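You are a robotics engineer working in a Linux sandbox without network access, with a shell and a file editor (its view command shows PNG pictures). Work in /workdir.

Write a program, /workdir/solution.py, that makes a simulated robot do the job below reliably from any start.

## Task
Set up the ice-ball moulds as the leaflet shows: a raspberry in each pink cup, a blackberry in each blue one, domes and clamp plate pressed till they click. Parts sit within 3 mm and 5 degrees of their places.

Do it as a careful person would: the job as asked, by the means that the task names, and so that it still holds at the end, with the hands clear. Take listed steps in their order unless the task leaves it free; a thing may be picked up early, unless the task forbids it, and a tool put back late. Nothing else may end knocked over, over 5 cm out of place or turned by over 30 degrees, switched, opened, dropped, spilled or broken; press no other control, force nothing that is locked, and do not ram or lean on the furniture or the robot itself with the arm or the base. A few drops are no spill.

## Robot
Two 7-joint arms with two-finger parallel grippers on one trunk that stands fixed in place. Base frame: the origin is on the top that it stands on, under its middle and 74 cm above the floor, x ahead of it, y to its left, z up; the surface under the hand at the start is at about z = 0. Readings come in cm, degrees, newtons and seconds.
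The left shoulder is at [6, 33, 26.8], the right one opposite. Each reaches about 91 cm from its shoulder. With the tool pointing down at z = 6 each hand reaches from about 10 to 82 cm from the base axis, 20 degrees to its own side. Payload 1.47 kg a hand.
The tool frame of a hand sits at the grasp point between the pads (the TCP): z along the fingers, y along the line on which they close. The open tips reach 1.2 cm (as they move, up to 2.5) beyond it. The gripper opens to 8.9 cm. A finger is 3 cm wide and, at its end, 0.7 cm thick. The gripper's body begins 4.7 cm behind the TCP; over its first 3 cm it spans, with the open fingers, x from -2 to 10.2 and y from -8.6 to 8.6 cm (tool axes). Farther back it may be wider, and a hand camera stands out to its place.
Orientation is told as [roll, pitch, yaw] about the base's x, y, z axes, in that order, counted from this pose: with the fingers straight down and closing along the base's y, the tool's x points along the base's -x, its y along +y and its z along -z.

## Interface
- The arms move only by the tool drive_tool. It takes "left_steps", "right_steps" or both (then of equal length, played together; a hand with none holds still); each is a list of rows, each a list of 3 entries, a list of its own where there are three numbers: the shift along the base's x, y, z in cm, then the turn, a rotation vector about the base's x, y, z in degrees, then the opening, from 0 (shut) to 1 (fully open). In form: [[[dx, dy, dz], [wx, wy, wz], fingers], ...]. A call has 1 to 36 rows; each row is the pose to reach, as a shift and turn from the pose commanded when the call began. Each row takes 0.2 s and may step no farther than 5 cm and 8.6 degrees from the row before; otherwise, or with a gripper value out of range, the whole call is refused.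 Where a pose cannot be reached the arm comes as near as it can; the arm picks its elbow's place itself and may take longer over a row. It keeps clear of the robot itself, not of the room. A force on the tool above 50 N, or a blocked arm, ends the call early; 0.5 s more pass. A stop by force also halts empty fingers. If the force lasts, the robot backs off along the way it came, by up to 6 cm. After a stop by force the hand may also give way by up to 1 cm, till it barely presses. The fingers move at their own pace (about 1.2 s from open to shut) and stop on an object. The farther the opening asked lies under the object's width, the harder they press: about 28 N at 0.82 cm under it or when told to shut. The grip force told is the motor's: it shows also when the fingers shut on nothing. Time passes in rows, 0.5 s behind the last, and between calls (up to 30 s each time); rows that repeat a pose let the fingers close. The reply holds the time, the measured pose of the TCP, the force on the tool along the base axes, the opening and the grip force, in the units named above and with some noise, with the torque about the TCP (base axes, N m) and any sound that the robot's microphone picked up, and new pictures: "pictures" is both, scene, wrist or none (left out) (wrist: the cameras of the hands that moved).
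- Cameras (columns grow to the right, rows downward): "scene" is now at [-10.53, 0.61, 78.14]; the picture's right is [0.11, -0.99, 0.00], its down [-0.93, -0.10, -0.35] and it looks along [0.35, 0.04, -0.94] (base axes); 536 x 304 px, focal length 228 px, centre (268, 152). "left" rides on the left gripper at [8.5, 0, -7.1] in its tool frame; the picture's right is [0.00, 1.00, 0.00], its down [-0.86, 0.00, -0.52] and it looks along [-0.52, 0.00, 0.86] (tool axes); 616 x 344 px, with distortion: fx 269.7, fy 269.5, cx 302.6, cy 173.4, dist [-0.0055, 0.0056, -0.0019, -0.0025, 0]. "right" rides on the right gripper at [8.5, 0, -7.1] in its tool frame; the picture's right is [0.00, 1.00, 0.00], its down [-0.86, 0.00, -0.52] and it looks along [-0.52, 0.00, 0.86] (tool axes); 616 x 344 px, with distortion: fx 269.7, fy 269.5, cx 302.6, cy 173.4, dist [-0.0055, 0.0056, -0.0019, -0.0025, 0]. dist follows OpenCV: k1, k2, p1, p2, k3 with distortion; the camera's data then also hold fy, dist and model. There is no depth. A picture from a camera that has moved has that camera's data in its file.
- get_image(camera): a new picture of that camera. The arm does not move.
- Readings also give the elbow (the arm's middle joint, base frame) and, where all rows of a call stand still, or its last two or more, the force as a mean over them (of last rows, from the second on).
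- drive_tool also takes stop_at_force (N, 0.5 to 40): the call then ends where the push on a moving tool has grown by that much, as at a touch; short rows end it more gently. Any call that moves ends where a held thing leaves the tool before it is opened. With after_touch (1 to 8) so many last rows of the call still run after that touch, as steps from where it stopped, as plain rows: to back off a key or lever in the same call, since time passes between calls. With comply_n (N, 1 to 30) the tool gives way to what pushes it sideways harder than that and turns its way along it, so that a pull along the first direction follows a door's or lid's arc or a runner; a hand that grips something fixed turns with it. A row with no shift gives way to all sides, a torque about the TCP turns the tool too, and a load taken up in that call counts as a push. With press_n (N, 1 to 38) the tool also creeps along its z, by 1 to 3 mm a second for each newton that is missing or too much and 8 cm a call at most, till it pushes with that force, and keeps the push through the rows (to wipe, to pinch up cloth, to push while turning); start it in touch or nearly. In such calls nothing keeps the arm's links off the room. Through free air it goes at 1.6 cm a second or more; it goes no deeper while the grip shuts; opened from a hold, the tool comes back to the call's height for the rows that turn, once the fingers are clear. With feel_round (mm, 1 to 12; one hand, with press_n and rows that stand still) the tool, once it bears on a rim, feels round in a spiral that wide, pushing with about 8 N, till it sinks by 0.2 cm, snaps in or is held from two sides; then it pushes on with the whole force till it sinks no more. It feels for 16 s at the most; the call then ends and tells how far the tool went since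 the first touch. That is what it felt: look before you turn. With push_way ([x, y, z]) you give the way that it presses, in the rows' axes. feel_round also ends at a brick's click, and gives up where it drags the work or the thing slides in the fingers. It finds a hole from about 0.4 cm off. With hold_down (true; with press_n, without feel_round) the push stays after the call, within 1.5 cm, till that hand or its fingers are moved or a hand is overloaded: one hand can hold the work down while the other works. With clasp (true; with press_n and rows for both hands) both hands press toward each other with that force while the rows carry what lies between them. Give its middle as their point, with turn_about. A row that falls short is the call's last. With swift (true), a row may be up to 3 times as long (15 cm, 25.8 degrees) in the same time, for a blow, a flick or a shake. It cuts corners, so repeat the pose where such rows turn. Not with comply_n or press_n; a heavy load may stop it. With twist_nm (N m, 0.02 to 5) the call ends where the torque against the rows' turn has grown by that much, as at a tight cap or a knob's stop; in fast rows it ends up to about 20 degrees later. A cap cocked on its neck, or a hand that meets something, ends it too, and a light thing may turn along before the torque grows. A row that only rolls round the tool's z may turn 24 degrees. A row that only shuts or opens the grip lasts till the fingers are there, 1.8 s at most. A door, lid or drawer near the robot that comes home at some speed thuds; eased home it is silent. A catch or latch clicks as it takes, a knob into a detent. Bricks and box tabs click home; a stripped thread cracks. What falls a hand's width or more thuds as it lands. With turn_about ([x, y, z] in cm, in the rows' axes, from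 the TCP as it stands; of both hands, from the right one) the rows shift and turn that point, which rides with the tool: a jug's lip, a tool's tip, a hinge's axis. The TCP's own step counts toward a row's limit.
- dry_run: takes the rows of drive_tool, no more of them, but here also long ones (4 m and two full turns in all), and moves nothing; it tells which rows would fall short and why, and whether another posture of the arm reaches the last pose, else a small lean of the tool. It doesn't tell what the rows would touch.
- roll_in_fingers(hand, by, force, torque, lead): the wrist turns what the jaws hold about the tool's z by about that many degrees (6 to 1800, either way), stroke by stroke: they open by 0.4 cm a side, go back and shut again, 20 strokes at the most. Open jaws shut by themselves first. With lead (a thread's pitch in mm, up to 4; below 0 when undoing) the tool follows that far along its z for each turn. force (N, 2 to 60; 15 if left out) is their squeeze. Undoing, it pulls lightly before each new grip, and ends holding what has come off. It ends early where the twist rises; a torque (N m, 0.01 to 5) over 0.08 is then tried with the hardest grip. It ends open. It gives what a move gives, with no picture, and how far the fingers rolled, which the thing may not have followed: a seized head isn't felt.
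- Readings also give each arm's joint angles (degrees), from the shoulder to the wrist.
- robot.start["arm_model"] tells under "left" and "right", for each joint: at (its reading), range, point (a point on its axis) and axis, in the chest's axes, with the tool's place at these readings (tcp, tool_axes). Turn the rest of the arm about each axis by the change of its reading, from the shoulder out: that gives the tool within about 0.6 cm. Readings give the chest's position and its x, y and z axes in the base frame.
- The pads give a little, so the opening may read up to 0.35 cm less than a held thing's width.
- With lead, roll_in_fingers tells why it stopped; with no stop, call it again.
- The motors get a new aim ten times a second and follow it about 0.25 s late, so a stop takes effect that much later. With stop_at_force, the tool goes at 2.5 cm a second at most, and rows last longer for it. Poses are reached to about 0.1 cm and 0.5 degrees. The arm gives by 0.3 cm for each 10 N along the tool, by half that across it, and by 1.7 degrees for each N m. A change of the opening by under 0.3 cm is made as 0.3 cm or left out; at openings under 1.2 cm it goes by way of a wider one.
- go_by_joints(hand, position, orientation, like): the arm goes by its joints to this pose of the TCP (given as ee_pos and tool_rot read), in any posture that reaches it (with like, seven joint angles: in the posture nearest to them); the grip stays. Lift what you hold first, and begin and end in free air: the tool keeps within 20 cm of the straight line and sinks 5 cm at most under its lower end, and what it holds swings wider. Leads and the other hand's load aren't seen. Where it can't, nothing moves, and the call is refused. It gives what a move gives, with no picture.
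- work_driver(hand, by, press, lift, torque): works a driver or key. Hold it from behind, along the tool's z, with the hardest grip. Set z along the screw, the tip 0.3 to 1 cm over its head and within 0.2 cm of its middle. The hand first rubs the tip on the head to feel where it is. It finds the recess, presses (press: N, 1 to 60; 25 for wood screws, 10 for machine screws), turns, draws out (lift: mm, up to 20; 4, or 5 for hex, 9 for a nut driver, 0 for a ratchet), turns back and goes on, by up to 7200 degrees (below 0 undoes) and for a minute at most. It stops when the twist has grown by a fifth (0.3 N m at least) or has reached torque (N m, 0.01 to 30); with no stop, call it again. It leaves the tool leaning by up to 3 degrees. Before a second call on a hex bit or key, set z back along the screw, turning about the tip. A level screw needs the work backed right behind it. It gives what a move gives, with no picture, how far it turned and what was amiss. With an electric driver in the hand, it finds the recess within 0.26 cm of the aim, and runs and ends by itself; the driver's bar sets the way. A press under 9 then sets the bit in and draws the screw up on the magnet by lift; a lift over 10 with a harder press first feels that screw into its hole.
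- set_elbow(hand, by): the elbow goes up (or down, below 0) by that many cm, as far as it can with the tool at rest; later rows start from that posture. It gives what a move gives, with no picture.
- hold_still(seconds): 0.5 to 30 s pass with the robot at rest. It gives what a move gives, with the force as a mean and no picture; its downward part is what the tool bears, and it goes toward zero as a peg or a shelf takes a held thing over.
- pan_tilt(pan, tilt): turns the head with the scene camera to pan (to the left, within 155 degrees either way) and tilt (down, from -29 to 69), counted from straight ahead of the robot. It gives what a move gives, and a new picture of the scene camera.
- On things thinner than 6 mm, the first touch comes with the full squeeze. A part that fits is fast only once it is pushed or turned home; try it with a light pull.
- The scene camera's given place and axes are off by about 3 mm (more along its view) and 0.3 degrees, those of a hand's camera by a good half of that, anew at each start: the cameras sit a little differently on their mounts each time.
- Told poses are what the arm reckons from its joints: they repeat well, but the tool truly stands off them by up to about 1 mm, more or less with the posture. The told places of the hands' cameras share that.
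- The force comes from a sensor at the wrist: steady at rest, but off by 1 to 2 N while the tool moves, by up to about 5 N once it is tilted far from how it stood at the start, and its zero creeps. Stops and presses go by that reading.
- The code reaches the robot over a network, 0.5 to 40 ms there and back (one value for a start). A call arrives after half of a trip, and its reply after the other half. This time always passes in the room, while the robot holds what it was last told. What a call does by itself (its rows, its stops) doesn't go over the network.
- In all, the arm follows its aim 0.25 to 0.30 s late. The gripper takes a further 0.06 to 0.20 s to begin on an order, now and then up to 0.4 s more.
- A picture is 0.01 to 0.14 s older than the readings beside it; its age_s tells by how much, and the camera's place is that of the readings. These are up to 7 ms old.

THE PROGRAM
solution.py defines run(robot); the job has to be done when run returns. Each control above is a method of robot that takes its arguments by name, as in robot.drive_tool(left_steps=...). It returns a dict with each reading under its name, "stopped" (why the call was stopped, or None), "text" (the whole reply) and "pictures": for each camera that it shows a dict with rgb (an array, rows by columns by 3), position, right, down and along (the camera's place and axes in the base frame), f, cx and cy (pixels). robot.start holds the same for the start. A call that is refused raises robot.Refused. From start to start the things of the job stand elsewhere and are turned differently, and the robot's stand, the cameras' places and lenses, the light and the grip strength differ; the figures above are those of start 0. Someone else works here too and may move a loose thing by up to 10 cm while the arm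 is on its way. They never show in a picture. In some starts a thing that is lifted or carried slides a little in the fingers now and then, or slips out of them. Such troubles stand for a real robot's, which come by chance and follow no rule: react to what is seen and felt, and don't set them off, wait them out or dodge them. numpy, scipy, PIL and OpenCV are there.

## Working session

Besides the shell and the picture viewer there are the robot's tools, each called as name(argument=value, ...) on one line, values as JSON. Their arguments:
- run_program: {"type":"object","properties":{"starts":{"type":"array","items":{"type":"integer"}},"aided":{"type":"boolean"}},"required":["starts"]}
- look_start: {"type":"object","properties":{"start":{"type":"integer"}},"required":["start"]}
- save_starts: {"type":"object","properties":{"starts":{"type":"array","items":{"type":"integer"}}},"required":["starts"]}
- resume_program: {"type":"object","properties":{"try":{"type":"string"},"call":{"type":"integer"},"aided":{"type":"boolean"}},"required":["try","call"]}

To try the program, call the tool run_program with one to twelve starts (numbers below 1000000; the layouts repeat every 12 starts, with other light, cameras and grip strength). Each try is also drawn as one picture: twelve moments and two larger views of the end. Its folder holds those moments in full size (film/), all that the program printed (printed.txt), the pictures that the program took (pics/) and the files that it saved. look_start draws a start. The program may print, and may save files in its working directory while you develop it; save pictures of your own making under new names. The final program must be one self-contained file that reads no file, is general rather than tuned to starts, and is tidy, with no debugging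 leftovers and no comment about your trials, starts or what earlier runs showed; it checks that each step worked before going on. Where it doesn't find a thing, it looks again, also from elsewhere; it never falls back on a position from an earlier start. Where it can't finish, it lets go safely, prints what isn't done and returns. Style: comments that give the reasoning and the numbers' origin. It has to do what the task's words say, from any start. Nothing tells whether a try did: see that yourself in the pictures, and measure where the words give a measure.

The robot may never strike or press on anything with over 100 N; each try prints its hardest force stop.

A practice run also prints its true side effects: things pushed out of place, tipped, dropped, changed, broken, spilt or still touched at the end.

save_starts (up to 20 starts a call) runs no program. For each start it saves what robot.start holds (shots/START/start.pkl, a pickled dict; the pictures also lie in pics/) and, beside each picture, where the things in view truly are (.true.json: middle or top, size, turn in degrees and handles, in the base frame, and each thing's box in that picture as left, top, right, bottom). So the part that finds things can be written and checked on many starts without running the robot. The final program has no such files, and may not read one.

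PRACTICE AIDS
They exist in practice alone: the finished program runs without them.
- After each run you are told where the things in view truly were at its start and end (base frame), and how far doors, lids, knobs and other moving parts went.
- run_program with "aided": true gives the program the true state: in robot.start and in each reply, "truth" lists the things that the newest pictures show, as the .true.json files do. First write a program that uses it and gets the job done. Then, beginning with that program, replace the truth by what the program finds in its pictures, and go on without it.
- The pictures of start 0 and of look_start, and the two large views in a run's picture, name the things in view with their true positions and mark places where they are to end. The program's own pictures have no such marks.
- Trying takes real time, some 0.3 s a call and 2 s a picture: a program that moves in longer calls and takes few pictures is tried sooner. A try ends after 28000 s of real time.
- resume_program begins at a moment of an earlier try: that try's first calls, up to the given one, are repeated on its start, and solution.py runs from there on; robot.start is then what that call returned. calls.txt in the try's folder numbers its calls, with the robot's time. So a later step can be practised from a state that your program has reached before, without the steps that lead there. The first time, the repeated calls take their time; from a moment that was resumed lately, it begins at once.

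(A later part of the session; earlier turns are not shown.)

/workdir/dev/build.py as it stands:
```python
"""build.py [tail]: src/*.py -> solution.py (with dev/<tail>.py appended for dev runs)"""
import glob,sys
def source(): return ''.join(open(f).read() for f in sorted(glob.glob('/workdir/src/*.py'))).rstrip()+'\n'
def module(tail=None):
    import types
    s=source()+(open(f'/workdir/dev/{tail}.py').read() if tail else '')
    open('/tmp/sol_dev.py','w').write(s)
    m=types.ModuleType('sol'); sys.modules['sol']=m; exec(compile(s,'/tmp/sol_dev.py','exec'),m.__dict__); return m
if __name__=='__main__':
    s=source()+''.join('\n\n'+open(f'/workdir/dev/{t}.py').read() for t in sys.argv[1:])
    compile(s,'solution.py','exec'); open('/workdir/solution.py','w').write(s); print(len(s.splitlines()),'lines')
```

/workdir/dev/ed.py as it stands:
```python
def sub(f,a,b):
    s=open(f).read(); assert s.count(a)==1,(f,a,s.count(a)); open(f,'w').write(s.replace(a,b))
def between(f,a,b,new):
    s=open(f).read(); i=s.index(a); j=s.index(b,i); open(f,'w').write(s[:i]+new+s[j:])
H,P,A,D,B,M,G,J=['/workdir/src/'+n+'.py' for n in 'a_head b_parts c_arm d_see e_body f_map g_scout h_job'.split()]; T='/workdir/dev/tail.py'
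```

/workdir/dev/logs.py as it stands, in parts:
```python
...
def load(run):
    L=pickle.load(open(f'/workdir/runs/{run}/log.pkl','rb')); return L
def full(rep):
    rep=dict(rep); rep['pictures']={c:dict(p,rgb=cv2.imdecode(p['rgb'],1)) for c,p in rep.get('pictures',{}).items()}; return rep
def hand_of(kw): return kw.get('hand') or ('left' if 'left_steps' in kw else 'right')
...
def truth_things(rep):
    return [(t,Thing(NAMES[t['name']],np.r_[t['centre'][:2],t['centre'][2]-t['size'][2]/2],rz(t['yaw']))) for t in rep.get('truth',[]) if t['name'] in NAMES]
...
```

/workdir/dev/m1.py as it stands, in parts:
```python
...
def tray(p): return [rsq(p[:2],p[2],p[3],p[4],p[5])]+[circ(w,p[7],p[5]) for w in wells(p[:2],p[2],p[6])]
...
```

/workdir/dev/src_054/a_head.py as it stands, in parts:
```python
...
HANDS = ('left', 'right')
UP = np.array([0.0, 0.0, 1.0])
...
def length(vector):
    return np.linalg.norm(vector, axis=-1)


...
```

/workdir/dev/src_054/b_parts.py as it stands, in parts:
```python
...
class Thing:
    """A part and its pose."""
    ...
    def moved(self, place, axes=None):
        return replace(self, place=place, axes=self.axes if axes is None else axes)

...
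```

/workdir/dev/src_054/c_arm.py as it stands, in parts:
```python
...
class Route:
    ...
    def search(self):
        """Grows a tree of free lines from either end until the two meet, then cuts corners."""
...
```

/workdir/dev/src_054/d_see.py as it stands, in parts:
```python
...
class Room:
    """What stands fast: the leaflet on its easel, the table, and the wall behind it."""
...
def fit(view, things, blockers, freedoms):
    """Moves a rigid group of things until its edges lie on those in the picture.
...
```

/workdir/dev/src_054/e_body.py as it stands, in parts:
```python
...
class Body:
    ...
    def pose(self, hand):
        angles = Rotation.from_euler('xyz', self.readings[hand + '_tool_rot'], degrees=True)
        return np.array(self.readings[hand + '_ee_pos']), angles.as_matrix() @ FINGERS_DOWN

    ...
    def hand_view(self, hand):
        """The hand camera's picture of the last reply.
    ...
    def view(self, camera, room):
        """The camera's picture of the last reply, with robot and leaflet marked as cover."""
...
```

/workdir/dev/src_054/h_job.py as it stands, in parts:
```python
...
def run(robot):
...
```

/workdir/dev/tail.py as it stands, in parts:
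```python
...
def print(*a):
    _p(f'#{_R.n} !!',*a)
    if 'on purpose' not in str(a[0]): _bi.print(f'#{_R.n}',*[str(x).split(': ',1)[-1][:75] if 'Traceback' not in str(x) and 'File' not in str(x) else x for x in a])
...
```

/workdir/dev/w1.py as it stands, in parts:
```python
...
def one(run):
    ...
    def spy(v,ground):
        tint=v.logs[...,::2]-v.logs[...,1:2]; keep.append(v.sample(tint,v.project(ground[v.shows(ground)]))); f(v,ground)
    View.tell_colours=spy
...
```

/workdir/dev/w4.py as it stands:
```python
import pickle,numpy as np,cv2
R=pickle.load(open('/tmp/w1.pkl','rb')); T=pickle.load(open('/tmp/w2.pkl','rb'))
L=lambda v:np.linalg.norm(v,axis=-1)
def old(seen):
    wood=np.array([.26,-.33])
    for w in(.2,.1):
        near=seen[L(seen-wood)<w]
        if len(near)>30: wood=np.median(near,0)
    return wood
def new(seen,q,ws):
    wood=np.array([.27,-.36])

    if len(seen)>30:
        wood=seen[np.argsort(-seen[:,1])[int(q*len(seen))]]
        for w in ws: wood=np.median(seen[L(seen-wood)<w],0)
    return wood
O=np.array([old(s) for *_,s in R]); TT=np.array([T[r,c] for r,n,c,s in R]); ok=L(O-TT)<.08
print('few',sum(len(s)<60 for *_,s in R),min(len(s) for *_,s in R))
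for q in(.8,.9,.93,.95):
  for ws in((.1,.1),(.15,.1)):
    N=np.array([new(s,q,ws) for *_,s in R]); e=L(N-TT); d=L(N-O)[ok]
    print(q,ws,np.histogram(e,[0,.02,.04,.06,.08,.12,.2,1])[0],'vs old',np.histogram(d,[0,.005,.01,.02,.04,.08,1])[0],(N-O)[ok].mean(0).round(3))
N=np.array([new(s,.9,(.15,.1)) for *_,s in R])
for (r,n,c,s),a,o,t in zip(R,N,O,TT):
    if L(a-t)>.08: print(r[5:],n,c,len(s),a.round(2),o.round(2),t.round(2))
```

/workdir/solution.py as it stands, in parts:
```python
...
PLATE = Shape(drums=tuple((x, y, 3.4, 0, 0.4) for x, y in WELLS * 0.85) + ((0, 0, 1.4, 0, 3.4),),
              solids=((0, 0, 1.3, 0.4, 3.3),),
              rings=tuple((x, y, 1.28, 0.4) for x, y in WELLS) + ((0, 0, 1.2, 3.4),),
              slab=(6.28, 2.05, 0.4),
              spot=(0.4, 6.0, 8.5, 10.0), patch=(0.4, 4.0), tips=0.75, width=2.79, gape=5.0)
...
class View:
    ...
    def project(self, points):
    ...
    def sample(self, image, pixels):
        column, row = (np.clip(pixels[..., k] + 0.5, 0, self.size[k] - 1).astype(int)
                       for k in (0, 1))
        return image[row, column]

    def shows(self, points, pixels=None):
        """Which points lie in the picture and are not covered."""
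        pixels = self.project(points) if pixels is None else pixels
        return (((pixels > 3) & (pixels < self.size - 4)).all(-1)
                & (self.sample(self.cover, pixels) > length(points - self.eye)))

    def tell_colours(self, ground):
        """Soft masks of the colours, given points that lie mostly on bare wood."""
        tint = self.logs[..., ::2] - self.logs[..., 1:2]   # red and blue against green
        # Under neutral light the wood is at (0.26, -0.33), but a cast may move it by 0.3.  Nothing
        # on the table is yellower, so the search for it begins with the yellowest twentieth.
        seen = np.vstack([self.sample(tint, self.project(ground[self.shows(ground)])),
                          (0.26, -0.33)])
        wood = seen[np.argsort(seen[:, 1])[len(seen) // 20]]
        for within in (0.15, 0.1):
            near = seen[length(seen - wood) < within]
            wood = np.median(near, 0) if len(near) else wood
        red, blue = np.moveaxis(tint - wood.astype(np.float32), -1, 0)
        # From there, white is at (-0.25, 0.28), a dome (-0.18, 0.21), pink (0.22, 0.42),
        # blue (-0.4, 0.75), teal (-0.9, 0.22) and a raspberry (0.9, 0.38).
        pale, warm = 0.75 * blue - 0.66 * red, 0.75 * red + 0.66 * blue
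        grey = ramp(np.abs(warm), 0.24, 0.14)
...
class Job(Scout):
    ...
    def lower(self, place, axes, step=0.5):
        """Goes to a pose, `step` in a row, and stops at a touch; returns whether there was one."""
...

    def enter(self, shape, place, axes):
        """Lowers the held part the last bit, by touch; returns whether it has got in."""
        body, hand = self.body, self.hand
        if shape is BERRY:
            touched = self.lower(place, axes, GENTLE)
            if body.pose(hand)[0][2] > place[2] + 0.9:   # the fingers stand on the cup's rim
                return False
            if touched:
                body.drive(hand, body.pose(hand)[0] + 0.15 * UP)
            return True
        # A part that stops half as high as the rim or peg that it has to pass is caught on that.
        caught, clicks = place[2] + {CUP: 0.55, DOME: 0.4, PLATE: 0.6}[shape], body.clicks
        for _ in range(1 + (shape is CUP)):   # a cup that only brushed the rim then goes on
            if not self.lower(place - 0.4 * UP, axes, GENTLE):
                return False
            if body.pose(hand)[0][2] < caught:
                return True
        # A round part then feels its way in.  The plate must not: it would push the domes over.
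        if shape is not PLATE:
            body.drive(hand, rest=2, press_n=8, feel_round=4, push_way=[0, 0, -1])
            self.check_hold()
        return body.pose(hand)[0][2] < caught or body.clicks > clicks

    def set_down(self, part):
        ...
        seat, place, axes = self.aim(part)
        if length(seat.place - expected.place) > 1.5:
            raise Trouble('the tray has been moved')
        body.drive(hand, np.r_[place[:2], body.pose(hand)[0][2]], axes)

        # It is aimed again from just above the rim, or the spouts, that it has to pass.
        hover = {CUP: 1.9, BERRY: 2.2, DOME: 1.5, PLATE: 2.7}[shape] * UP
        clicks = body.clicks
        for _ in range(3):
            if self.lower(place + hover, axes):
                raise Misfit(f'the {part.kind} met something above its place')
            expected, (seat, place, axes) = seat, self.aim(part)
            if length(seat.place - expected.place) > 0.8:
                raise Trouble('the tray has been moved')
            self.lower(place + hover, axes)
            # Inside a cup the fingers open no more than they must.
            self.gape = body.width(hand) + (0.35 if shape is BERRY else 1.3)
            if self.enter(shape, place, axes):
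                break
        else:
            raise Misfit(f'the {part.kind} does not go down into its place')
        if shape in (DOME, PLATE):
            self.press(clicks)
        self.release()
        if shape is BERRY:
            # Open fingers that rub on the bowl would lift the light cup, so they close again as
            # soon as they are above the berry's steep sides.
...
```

```bash
cd /workdir; python3 dev/build.py >/dev/null; cat > dev/i2.py <<'E'
"""in-hand fit of cups and domes against the truth"""
exec(open('dev/logs.py').read().split("if __name__=='__main__' and len")[0])
import glob,re
from multiprocessing import Pool
def one(run):
    L=load(run[5:]); out=[]; kind=None
    class Rb: start=full(L[0][2])
    b=Body(Rb); room=Room()
    for h in HANDS: b.hand_view(h)
    for l in open(run+'/detail.txt'):
        m=re.search(r'=== (\w+ ?[a-z]*)',l)
        if m: kind=m[1].strip()
        m=re.search(r'#(\d+) inhand true-believed \(tool\) \[(.*)\] tilt (\d+)',l)
        if not m or not('cup' in kind or 'dome' in kind) or int(m[3])>20: continue
        n=int(m[1]); d=np.array(m[2].split(),float)
        if length(d)>3 or not L[n][2].get('pictures'): continue
        h=hand_of(L[n][1]); b.readings=full(L[n][2]); P,A=b.pose(h)
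        c=[th for t,th in truth_things(L[n][2]) if th.kind==kind]
        th=min(c,key=lambda t:length(t.place-P)); bel=Thing(kind,th.place-A@d)
        v=b.view(h,room); sink,shift=np.r_[UP,0,0,0],np.r_[np.cross(A[:,1],UP),0,0,0]
        f0,s0=fit(v,[bel],[],[.1*sink,.2*shift]); f1,s1=fit(v,[bel.moved(bel.place-.6*UP)],[],[.9*sink,.5*shift]); f2,s2=fit(v,[bel.moved(bel.place-.6*UP)],[],[.9*sink,.15*shift])
        F=np.array([shift[:3],-UP])
        out.append((run[5:],n,kind[-4:],round(np.degrees(np.arcsin(A[2,0]))),P[2]>10,F@(th.place-bel.place),s0,F@(f1.place-bel.place),s1,F@(f2.place-bel.place),s2))
    return out
runs=sorted(g for a in sys.argv[1:] for g in glob.glob(f'runs/{a}_*'))
with Pool(4) as p: R=sum(p.map(one,runs),[])
pickle.dump(R,open('/tmp/i2.pkl','wb')); print(len(R))
E
time python3 dev/i2.py 034 035 037 045 051 053 054; cat > dev/i3.py <<'E'
import pickle,numpy as np
R=pickle.load(open('/tmp/i2.pkl','rb'))
for k in(' cup','dome'):
    N=[r for r in R if r[2]==k and np.abs(r[5]).max()<.2]; print(k,len(N),'s0 pct',np.percentile([r[6] for r in N],[1,10,50]).round(2))
    for i in(7,9):
        E=np.array([r[i]-r[5] for r in N]); print('  err med',np.median(E,0).round(2),'|z| hist',np.histogram(np.abs(E[:,1]),[0,.1,.2,.3,.5,9])[0],'|x| hist',np.histogram(np.abs(E[:,0]),[0,.1,.2,.3,.5,9])[0],' gain among z>.35:',np.sort([round(r[i+1]-r[6],2) for r in N if r[i][1]>.35])[::-1][:8])
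    seen={}
    for r in R:
        if r[2]==k and np.abs(r[5]).max()>.35:
            seen[r[0]]=seen.get(r[0],0)+1
            if seen[r[0]]<=2: print('   ',r[0],r[1],r[3],r[4],'true',r[5].round(2),f's0 {r[6]:.2f}',r[7].round(2),f'{r[8]:.2f}',r[9].round(2),f'{r[10]:.2f}')
E
python3 dev/i3.py
```

```text
1329
 cup 633 s0 pct [0.46 0.53 0.62]
  err med [ 0.03 -0.06] |z| hist [382 177  28  13  33] |x| hist [376 205  50   2   0]  gain among z>.35: [0.13 0.13 0.1  0.1  0.1  0.08 0.07 0.06]
  err med [ 0.04 -0.06] |z| hist [405 174  14   7  33] |x| hist [377 213  41   2   0]  gain among z>.35: [0.16 0.13 0.13 0.13 0.1  0.1  0.1  0.08]
    034_start28 64 -15 True true [-0.39  0.02] s0 0.69 [-0.32 -0.1 ] 0.69 [-0.32 -0.1 ] 0.69
    034_start28 67 -15 False true [-0.47  0.01] s0 0.56 [-0.24 -0.05] 0.56 [-0.23 -0.05] 0.56
    034_start29 28 0 True true [-0.45  0.23] s0 0.56 [-0.32  0.21] 0.66 [-0.32  0.21] 0.66
    034_start29 31 0 False true [-0.43  0.26] s0 0.60 [-0.32  0.2 ] 0.65 [-0.32  0.2 ] 0.64
    035_start37 84 -15 True true [-0.46  0.05] s0 0.66 [-0.35 -0.12] 0.62 [-0.31  0.37] 0.65
    035_start37 87 -15 False true [-0.38  0.04] s0 0.66 [-0.43  0.29] 0.70 [-0.42  0.29] 0.72
    037_start55 75 -15 True true [0.01 0.88] s0 0.44 [0.21 0.86] 0.62 [0.2  0.86] 0.62
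    037_start55 78 -15 False true [0.09 0.93] s0 0.42 [-0.04  0.78] 0.67 [-0.04  0.79] 0.66
    053_start100 24 -15 False true [-0.37  0.02] s0 0.58 [-0.19 -0.11] 0.68 [-0.19 -0.1 ] 0.68
    053_start96 45 -15 True true [-0.07  0.78] s0 0.48 [-0.06  0.64] 0.56 [-0.06  0.64] 0.56
    053_start96 48 -15 False true [-0.06  0.72] s0 0.41 [-0.2   0.61] 0.57 [-0.03  0.67] 0.55
    054_start110 40 0 True true [0.06 1.19] s0 0.43 [0.05 1.22] 0.66 [0.05 1.21] 0.66
    054_start110 43 0 False true [0.03 1.24] s0 0.44 [-0.06  1.12] 0.69 [-0.06  1.12] 0.70
    054_start117 71 -15 True true [-0.01  1.01] s0 0.42 [0.13 0.93] 0.52 [0.12 0.92] 0.51
    054_start117 74 -15 False true [-0.03  0.92] s0 0.47 [-0.14  0.81] 0.65 [-0.14  0.82] 0.66
dome 627 s0 pct [0.49 0.58 0.69]
  err med [-0.09 -0.17] |z| hist [159 191 214  37  26] |x| hist [292 237  51  42   5]  gain among z>.35: [0.24 0.22 0.2  0.2  0.14 0.01 0.   0.  ]
  err med [-0.07 -0.16] |z| hist [186 214 191  16  20] |x| hist [351 239  33   4   0]  gain among z>.35: [0.21 0.19 0.1  0.08 0.06 0.05 0.01 0.  ]
    034_start28 277 0 True true [-0.11  0.47] s0 0.77 [-0.23  0.26] 0.81 [-0.24  0.24] 0.82
    035_start36 298 0 True true [-0.16  0.61] s0 0.45 [-0.24  0.44] 0.78 [-0.24  0.44] 0.78
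    035_start36 301 0 True true [-0.12  0.6 ] s0 0.83 [-0.24  0.42] 0.75 [-0.07  0.55] 0.83
    037_start52 279 0 True true [0.08 0.68] s0 0.68 [-0.01  0.48] 0.68 [-0.01  0.48] 0.67
    037_start52 282 0 True true [0.07 0.6 ] s0 0.43 [-0.04  0.46] 0.76 [-0.04  0.46] 0.76
    053_start105 285 0 True true [-0.02  0.72] s0 0.53 [-0.12  0.54] 0.78 [-0.12  0.54] 0.78
    053_start105 288 0 True true [-0.01  0.7 ] s0 0.46 [-0.15  0.5 ] 0.81 [-0.15  0.5 ] 0.81
    054_start113 364 30 True true [-0.03  0.57] s0 0.75 [-0.    0.35] 0.75 [-0.    0.35] 0.75
    054_start113 367 30 True true [-0.07  0.54] s0 0.64 [-0.29 -0.34] 0.60 [0.   0.36] 0.67
    054_start96 280 0 True true [0.02 0.59] s0 0.66 [-0.15  0.43] 0.76 [-0.15  0.43] 0.76
    054_start96 285 -1 False true [0.03 0.52] s0 0.66 [-0.09  0.41] 0.73 [-0.09  0.41] 0.73
real	1m32.380s
user	2m12.691s
sys	0m4.440s
```

```bash
cd /workdir; python3 dev/logs.py 054_start110 pics 2 1 40 49 68 75; python3 - <<'E'
import glob,re,numpy as np
out=[]
for run in sorted(g for a in '034 035 037 045 051 053 054'.split() for g in glob.glob(f'/workdir/runs/{a}_*')):
    D=open(run+'/detail.txt').read().split('\n'); s=[]
    for i,l in enumerate(D):
        if 'inhand' in l or 'under the hand' in l:
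            n=re.search(r'#(\d+)',l)[1]
            m=[re.search(r'fit tray (\S+)',x) for x in D[max(0,i-4):i] if f'#{n} ' in x and 'fit tray' in x]
            if m: s.append(float(m[0][1]))
    out.append((np.percentile(s,10).round(2),min(s),np.median(s).round(2),run[-12:]))
for o in sorted(out)[:8]: print(*o)
E
```

```text
0.43 0.34 0.61 054_start110
0.46 0.41 0.62 /045_start64
0.49 0.38 0.66 /045_start71
0.5 0.41 0.61 /034_start32
0.5 0.43 0.62 /051_start95
0.5 0.44 0.66 /034_start30
0.52 0.39 0.62 /034_start35
0.52 0.46 0.7 /034_start33
```

View /workdir/view/a.png

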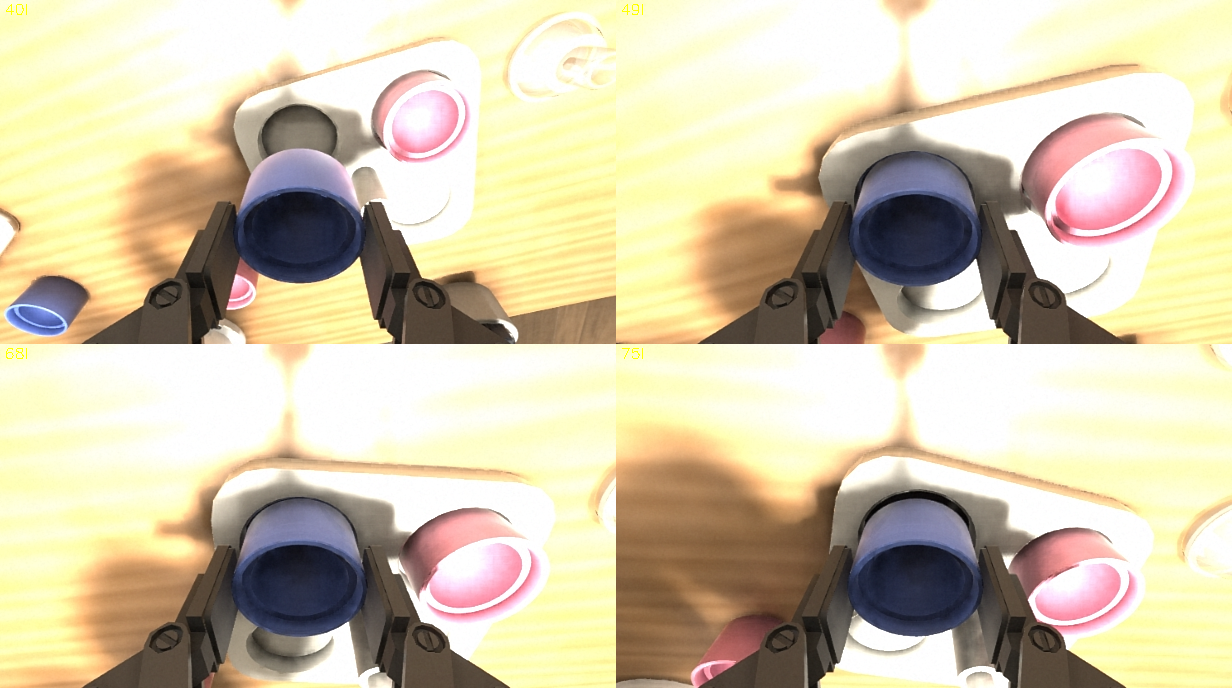

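```bash
cd /workdir; cp /tmp/w1.pkl /tmp/w1_old.pkl; python3 dev/w1.py 054; python3 dev/w2.py | head -8; cat > dev/w5.py <<'E'
exec(open('dev/w4.py').read().split("print('few'")[0])
N=np.array([new(s,.95,(.15,.1)) for *_,s in R])
print(np.histogram(L(N-TT),[0,.02,.04,.06,.08,.12,.2,1])[0],np.histogram(L(O-TT),[0,.02,.04,.06,.08,.12,.2,1])[0])
for (r,n,c,s),a,o,t in zip(R,N,O,TT):
    if L(a-t)>.06: print(r[5:],n,c,len(s),'new',a.round(2),'old',o.round(2),'mode',t.round(2))
E
python3 dev/w5.py
```

```text
474
33 mean [ 0.26166667 -0.35681818] min [ 0.015 -0.525] max [ 0.485 -0.255] cov [[ 0.00434167 -0.00197813]
 [-0.00197813  0.00232159]]
[17 14  0  0  1  1  0  0]
054_start96 right [ 0.49 -0.52] 0.30 n 27 bad 27 max 0.40
054_start110 left [ 0.01 -0.36] 0.25 n 12 bad 12 max 0.28
054_start111 right [ 0.32 -0.4 ] 0.10 n 25 bad 0 max 0.02
054_start112 scene [ 0.2  -0.26] 0.09 n 5 bad 0 max 0.02
054_start115 scene [ 0.22 -0.26] 0.09 n 5 bad 0 max 0.01
[378  75  15   2   0   0   4] [352  61  19   2   1   7  32]
054_start110 17 left 371 new [ 0.27 -0.38] old [ 0.27 -0.38] mode [ 0.01 -0.36]
054_start110 24 left 654 new [ 0.26 -0.37] old [ 0.18 -0.37] mode [ 0.01 -0.36]
054_start110 33 left 799 new [ 0.25 -0.38] old [ 0.26 -0.38] mode [ 0.01 -0.36]
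054_start110 62 left 343 new [ 0.07 -0.4 ] old [ 0.28 -0.39] mode [ 0.01 -0.36]
054_start110 75 left 356 new [ 0.29 -0.37] old [ 0.29 -0.37] mode [ 0.01 -0.36]
054_start113 0 left 360 new [ 0.24 -0.3 ] old [ 0.24 -0.3 ] mode [ 0.28 -0.36]
```

```bash
cd /workdir; sed -i 's/keep.append(v.sample(tint,v.project(ground\[v.shows(ground)\])))/keep.append(v.sample(np.dstack([tint,np.exp(v.logs.max(-1))-6]),v.project(ground[v.shows(ground)])))/' dev/w1.py; python3 dev/w1.py 034 035 037 045 051 053 054; cat > dev/w6.py <<'E'
import pickle,numpy as np,cv2
from collections import defaultdict
R=pickle.load(open('/tmp/w1.pkl','rb')); L=lambda v:np.linalg.norm(v,axis=-1)
G=defaultdict(list)
for run,n,c,s in R: G[run,c].append(s[s[:,2]<240])
T={}
for k,v in G.items():
    a=np.vstack(v); H=np.histogram2d(a[:,0],a[:,1],[np.arange(-.2,.9,.01),np.arange(-1,.2,.01)])[0]
    H=cv2.GaussianBlur(H,(0,0),3); i,j=np.unravel_index(H.argmax(),H.shape); T[k]=np.array([-.2+.01*i+.005,-1+.01*j+.005])
def new(s,top):
    seen=np.vstack([s[s[:,2]<top,:2],(.26,-.33)]); wood=seen[np.argsort(seen[:,1])[len(seen)//20]]
    for w in(.15,.1):
        near=seen[L(seen-wood)<w]; wood=np.median(near,0) if len(near) else wood
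    return wood
TT=np.array([T[r,c] for r,n,c,s in R])
for top in(999,253,250,245,240):
    N=np.array([new(s,top) for *_,s in R]); print(top,np.histogram(L(N-TT),[0,.02,.04,.06,.08,.12,.2,1])[0])
N=np.array([new(s,245) for *_,s in R])
for (r,n,c,s),a,t in zip(R,N,TT):
    if L(a-t)>.08: print(r[5:],n,c,len(s),(s[:,2]<245).sum(),a.round(2),t.round(2))
cl=np.array([(s[:,2]>245).mean() for *_,s in R]); print(np.histogram(cl,[0,.05,.1,.2,.4,.6,1.1])[0]); print(sorted({(r[5:],c) for (r,n,c,s),x in zip(R,cl) if x>.4}))
E
python3 dev/w6.py
```

```text
3482
999 [2631  731   99   10    2    1    8]
253 [2648  723   97   10    2    2    0]
250 [2648  723   99    9    2    1    0]
245 [2659  712   98   10    2    1    0]
240 [2670  704   95    9    3    1    0]
034_start32 0 right 289 289 [ 0.19 -0.21] [ 0.22 -0.29]
034_start35 0 right 358 344 [ 0.24 -0.2 ] [ 0.3  -0.32]
053_start104 0 right 342 326 [ 0.26 -0.26] [ 0.3  -0.34]
[3040  270  113   41    8   10]
[('035_start37', 'left'), ('035_start38', 'right'), ('045_start65', 'left'), ('045_start71', 'left'), ('054_start110', 'left')]
```

```bash
cd /workdir; cat > /tmp/e.py <<'E'
exec(open('/workdir/dev/ed.py').read())
sub(D,'''        # Under neutral light the wood is at (0.26, -0.33), but a cast may move it by 0.3.  Nothing
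        # on the table is yellower, so the search for it begins with the yellowest twentieth.
        seen = np.vstack([self.sample(tint, self.project(ground[self.shows(ground)])),
                          (0.26, -0.33)])
''','''        pixels = self.project(ground[self.shows(ground)])
        pixels = pixels[self.sample(self.rgb, pixels).max(-1) < 245]   # glare has lost its colour
        # Under neutral light the wood is at (0.26, -0.33), but a cast may move it by 0.3.  Nothing
        # on the table is yellower, so the search for it begins with the yellowest twentieth.
        seen = np.vstack([self.sample(tint, pixels), (0.26, -0.33)])
''')
sub(J,"    def enter(self, shape, place, axes):\n","    def enter(self, shape, place, axes, feel):\n")
sub(J,'''        # A round part then feels its way in.  The plate must not: it would push the domes over.
        if shape is not PLATE:
''','''        # A round part may then feel its way in.  The plate must not: it would push the domes over.
        if feel and shape is not PLATE:
''')
sub(J,"        for _ in range(3):\n            if self.lower(place + hover, axes):","        for attempt in range(3):\n            if self.lower(place + hover, axes):")
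sub(J,'''            if self.enter(shape, place, axes):
''','''            # It feels only once: a part that has slid in the fingers may be in, and drag the tray.
            if self.enter(shape, place, axes, feel=attempt == 0):
''')
E
python3 /tmp/e.py; python3 dev/build.py; awk 'length>100' solution.py; python3 -m pyflakes solution.py 2>&1 | head; grep -n '!!' runs/054_start117/detail.txt | cut -c1-120; sed -n '/^#90 !!/,/^#113 !!/p' runs/054_start117/detail.txt | cut -c1-200; grep -B6 -A6 '#257 !!' runs/054_start117/detail.txt | cut -c1-200
```

```text
2080 lines
python3.13: No module named pyflakes
22:#28 !! pink cup: the pink cup is not between the fingers
27:#36 !! pink cup: the pink cup is not where it was seen
72:#90 !! blue cup: the blue cup does not go down into its place
83:#107 !! blue cup: no free way was found for the right arm
88:#113 !! blue cup: the blue cup is not in the fingers
162:#257 !! raspberry: no free way was found for the right arm
282:#461 !! END t=864 cpu 87
#90 !! blue cup: the blue cup does not go down into its place
  #91 route 3
   #97 drive  [-9.68, 26.64, 4.76] F [0.0, -1.0, 0.7] w 5.76 stopped=stopped in row 11 (right hand): touch; the
     #97 gentle blue cup True over 0.46
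  #99 choose right [-9.5 26.5  0. ] score 0.94 cost 1.9 tilt -15 [ 84.  61.  56.  56. -53.  96. -22.] err [-34.45  30.82  -1.2 ]
     #102 fit tray 0.81 s4 d[-0.34 -0.37  0.  ] dyaw -3.6 err [ 0.35 -0.2   0.05] yaw 0.7
     #102 fit blue cup 0.77 s13 d[-0.06  0.02  0.  ] err [-0.04  0.01  0.  ]
     #105 fit blue cup 0.48 s21 d[ 0.19 -0.03  0.  ] err [ 0.15 -0.01  0.  ]
     #106 closed ask 4.86 5.8 22.8 True
  #107 route None
  #107 route None
#107 !! blue cup: no free way was found for the right arm
  #107 route 3
     #111 fit tray 0.73 s11 d[-0.72 -0.12  0.  ] dyaw -3.8 err [-0.03  0.05  0.05] yaw 0.5
     #111 inhand true-believed (tool) [-0.04  0.03 -0.01] tilt 0
   #113 drive  [24.56, -4.42, 6.6] F [-0.3, -0.6, 2.1] w 4.9 stopped=stopped in row 14 (right hand): the held thing left the tool
#113 !! blue cup: the blue cup is not in the fingers
     #250 gentle blackberry False over -0.41
     #256 seated blackberry True shown 1.00 colour 0.83
     #256 fit tray 0.76 s11 d[ 0.02 -0.03  0.  ] dyaw -0.0 err [-0.    0.03  0.05] yaw 0.1
#256 t=504 === raspberry [-4.3 -4.3  1.1]
  #256 choose right [-3.4  9.1  0.4] score 0.89 cost 6.5 tilt 35 [155.  58. -67.  80.  28. 100. 132.] err [ 0.09 -0.02 -0.05]
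  #257 route None
#257 !! raspberry: no free way was found for the right arm
  #257 choose right [-3.4  9.1  0.4] score 0.89 cost 5.2 tilt 55 [  42.   52.   41.   79.    9.   96. -130.] err [ 0.09 -0.02 -0.05]
     #264 fit tray 0.63 s7 d[0.13 0.04 0.  ] dyaw 0.2 err [0.13 0.07 0.05] yaw 0.3
     #264 fit raspberry 0.92 s10 d[0.03 0.1  0.  ] err [ 0.12  0.08 -0.05]
     #267 fit raspberry 0.56 s18 d[0.07 0.06 0.  ] err [ 0.19  0.13 -0.05]
     #284 closed ask 1.91 1.94 2.1 True
     #288 fit tray 0.81 s11 d[0.07 0.12 0.  ] dyaw -0.4 err [0.07 0.15 0.05] yaw -0.3
```

```bash
cd /workdir; python3 - <<'E'
import ast,re
s=open('solution.py').read(); t=ast.parse(s)
defs=set()
for n in ast.walk(t):
    if isinstance(n,(ast.FunctionDef,ast.ClassDef)): defs.add(n.name)
    if isinstance(n,ast.Name) and isinstance(n.ctx,ast.Store): defs.add(n.id)
    if isinstance(n,ast.Attribute) and isinstance(n.ctx,ast.Store): defs.add(n.attr)
    if isinstance(n,ast.arg): defs.add(n.arg)
    if isinstance(n,ast.alias): defs.add(n.asname or n.name)
used={n.id for n in ast.walk(t) if isinstance(n,ast.Name) and isinstance(n.ctx,ast.Load)}|{n.attr for n in ast.walk(t) if isinstance(n,ast.Attribute) and isinstance(n.ctx,ast.Load)}
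print('unused',sorted(defs-used))
for f in ast.walk(t):
    if isinstance(f,ast.FunctionDef):
        st={n.id for n in ast.walk(f) if isinstance(n,ast.Name) and isinstance(n.ctx,ast.Store)}|{a.arg for a in f.args.args}
        ld={n.id for n in ast.walk(f) if isinstance(n,ast.Name) and isinstance(n.ctx,ast.Load)}
        if st-ld-{'_','self'}: print(f.name,st-ld-{'_'})
print([l.strip() for l in s.split('\n') if re.search(r'\b(trial|tries|run[s]? |start \d|truth|open\(|pickle|debug|TODO)',l)])
E
cp solution.py dev/final_055.py; cat dev/chk.py
```

```text
unused ['_', 'run']
['"""Bends a path by trial and error, so that a load that slips does not fall far."""', 'trial = self.within_range(path[k] + pull + self.random.normal(0, 5, 7))', 'peril = self.peril(path[:k] + [trial] + path[k + 1:])', 'if peril < least - 5 and all(self.advance(path[k + side], trial, 1.5) == 1', 'path[k], least = trial, peril', 'tries = [match(view, Thing(kind, place, rz(yaw))) for yaw in yaws]', 'best = max(filter(None, tries), key=lambda thing: thing.score, default=None)', 'most = (25, 25, 12, 5)[len(freedoms) - 1]   # some 15000 trials at the most', 'trials = lattice(*[np.linspace(-1, 1, 2 * count + 1) for count in counts])', 'changes = trials @ freedoms', 'amounts = trials[(across / (across + 0.03)).mean(-1).argmax()]']
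"""chk.py NNN 'start x y yaw; ...' : for each try, the close picture that shows all four berries best, cropped round the tray"""
import sys,glob,json,numpy as np,cv2
sys.path.insert(0,'/workdir/dev'); import build; S=build.module()
tiles=[]
for item in sys.argv[2].split(';'):
    s,x,y,yaw=item.split(); c=np.array([float(x),float(y),0]); W=c+np.c_[S.WELLS,np.full(4,2.3)]@S.rz(float(yaw)).T
    best=None
    for f in sorted(glob.glob(f'runs/{sys.argv[1]}_start{s}/pics/*t.json')):
        p=json.load(open(f)); eye,axes=S.told_pose(p)
        if S.length(eye-c)>30: continue
        p['rgb']=cv2.imread(f[:-4]+'png')[...,::-1]; v=S.View(p,eye,axes,.1); v.tell_colours(c+S.circle(16,0,200))
        sc=[]
        for w in W:
            pts=w+np.vstack([S.circle(r,0,12) for r in(.3,.6)]); k=[(lambda a:(a[0]*a[1]).mean())(v.share(col,pts)) for col in('red','black')]
            ring=w+S.circle(2.75,1.2,24); q=[(lambda a:(a[0]*a[1]).mean())(v.share(col,ring)) for col in('pink','blue')]
            sc.append(max(k[0]*min(1,2*q[0]),k[1]*min(1,2*q[1])))
        t=sum(sc)+2*min(sc)
        if best is None or t>best[0]: best=t,v,f,sc
    t,v,f,sc=best; px=v.project(W); m=px.mean(0); r=1.0*S.length(px-m).max()+3.4*v.scale(c)
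    M=np.c_[np.eye(2)*160/r,160-m*160/r]; im=cv2.warpAffine(np.uint8(v.rgb[...,::-1]),M,(320,320),flags=cv2.INTER_CUBIC)
    cv2.putText(im,f'{s} #{f.split("/")[-1][:3]}',(4,16),0,.55,(0,255,255),2); tiles.append(im); print(s,f[-16:],np.round(sc,2))
while len(tiles)%4: tiles.append(0*tiles[0])
cv2.imwrite('view/a.png',np.vstack([np.hstack(tiles[i:i+4]) for i in range(0,len(tiles),4)]))
```

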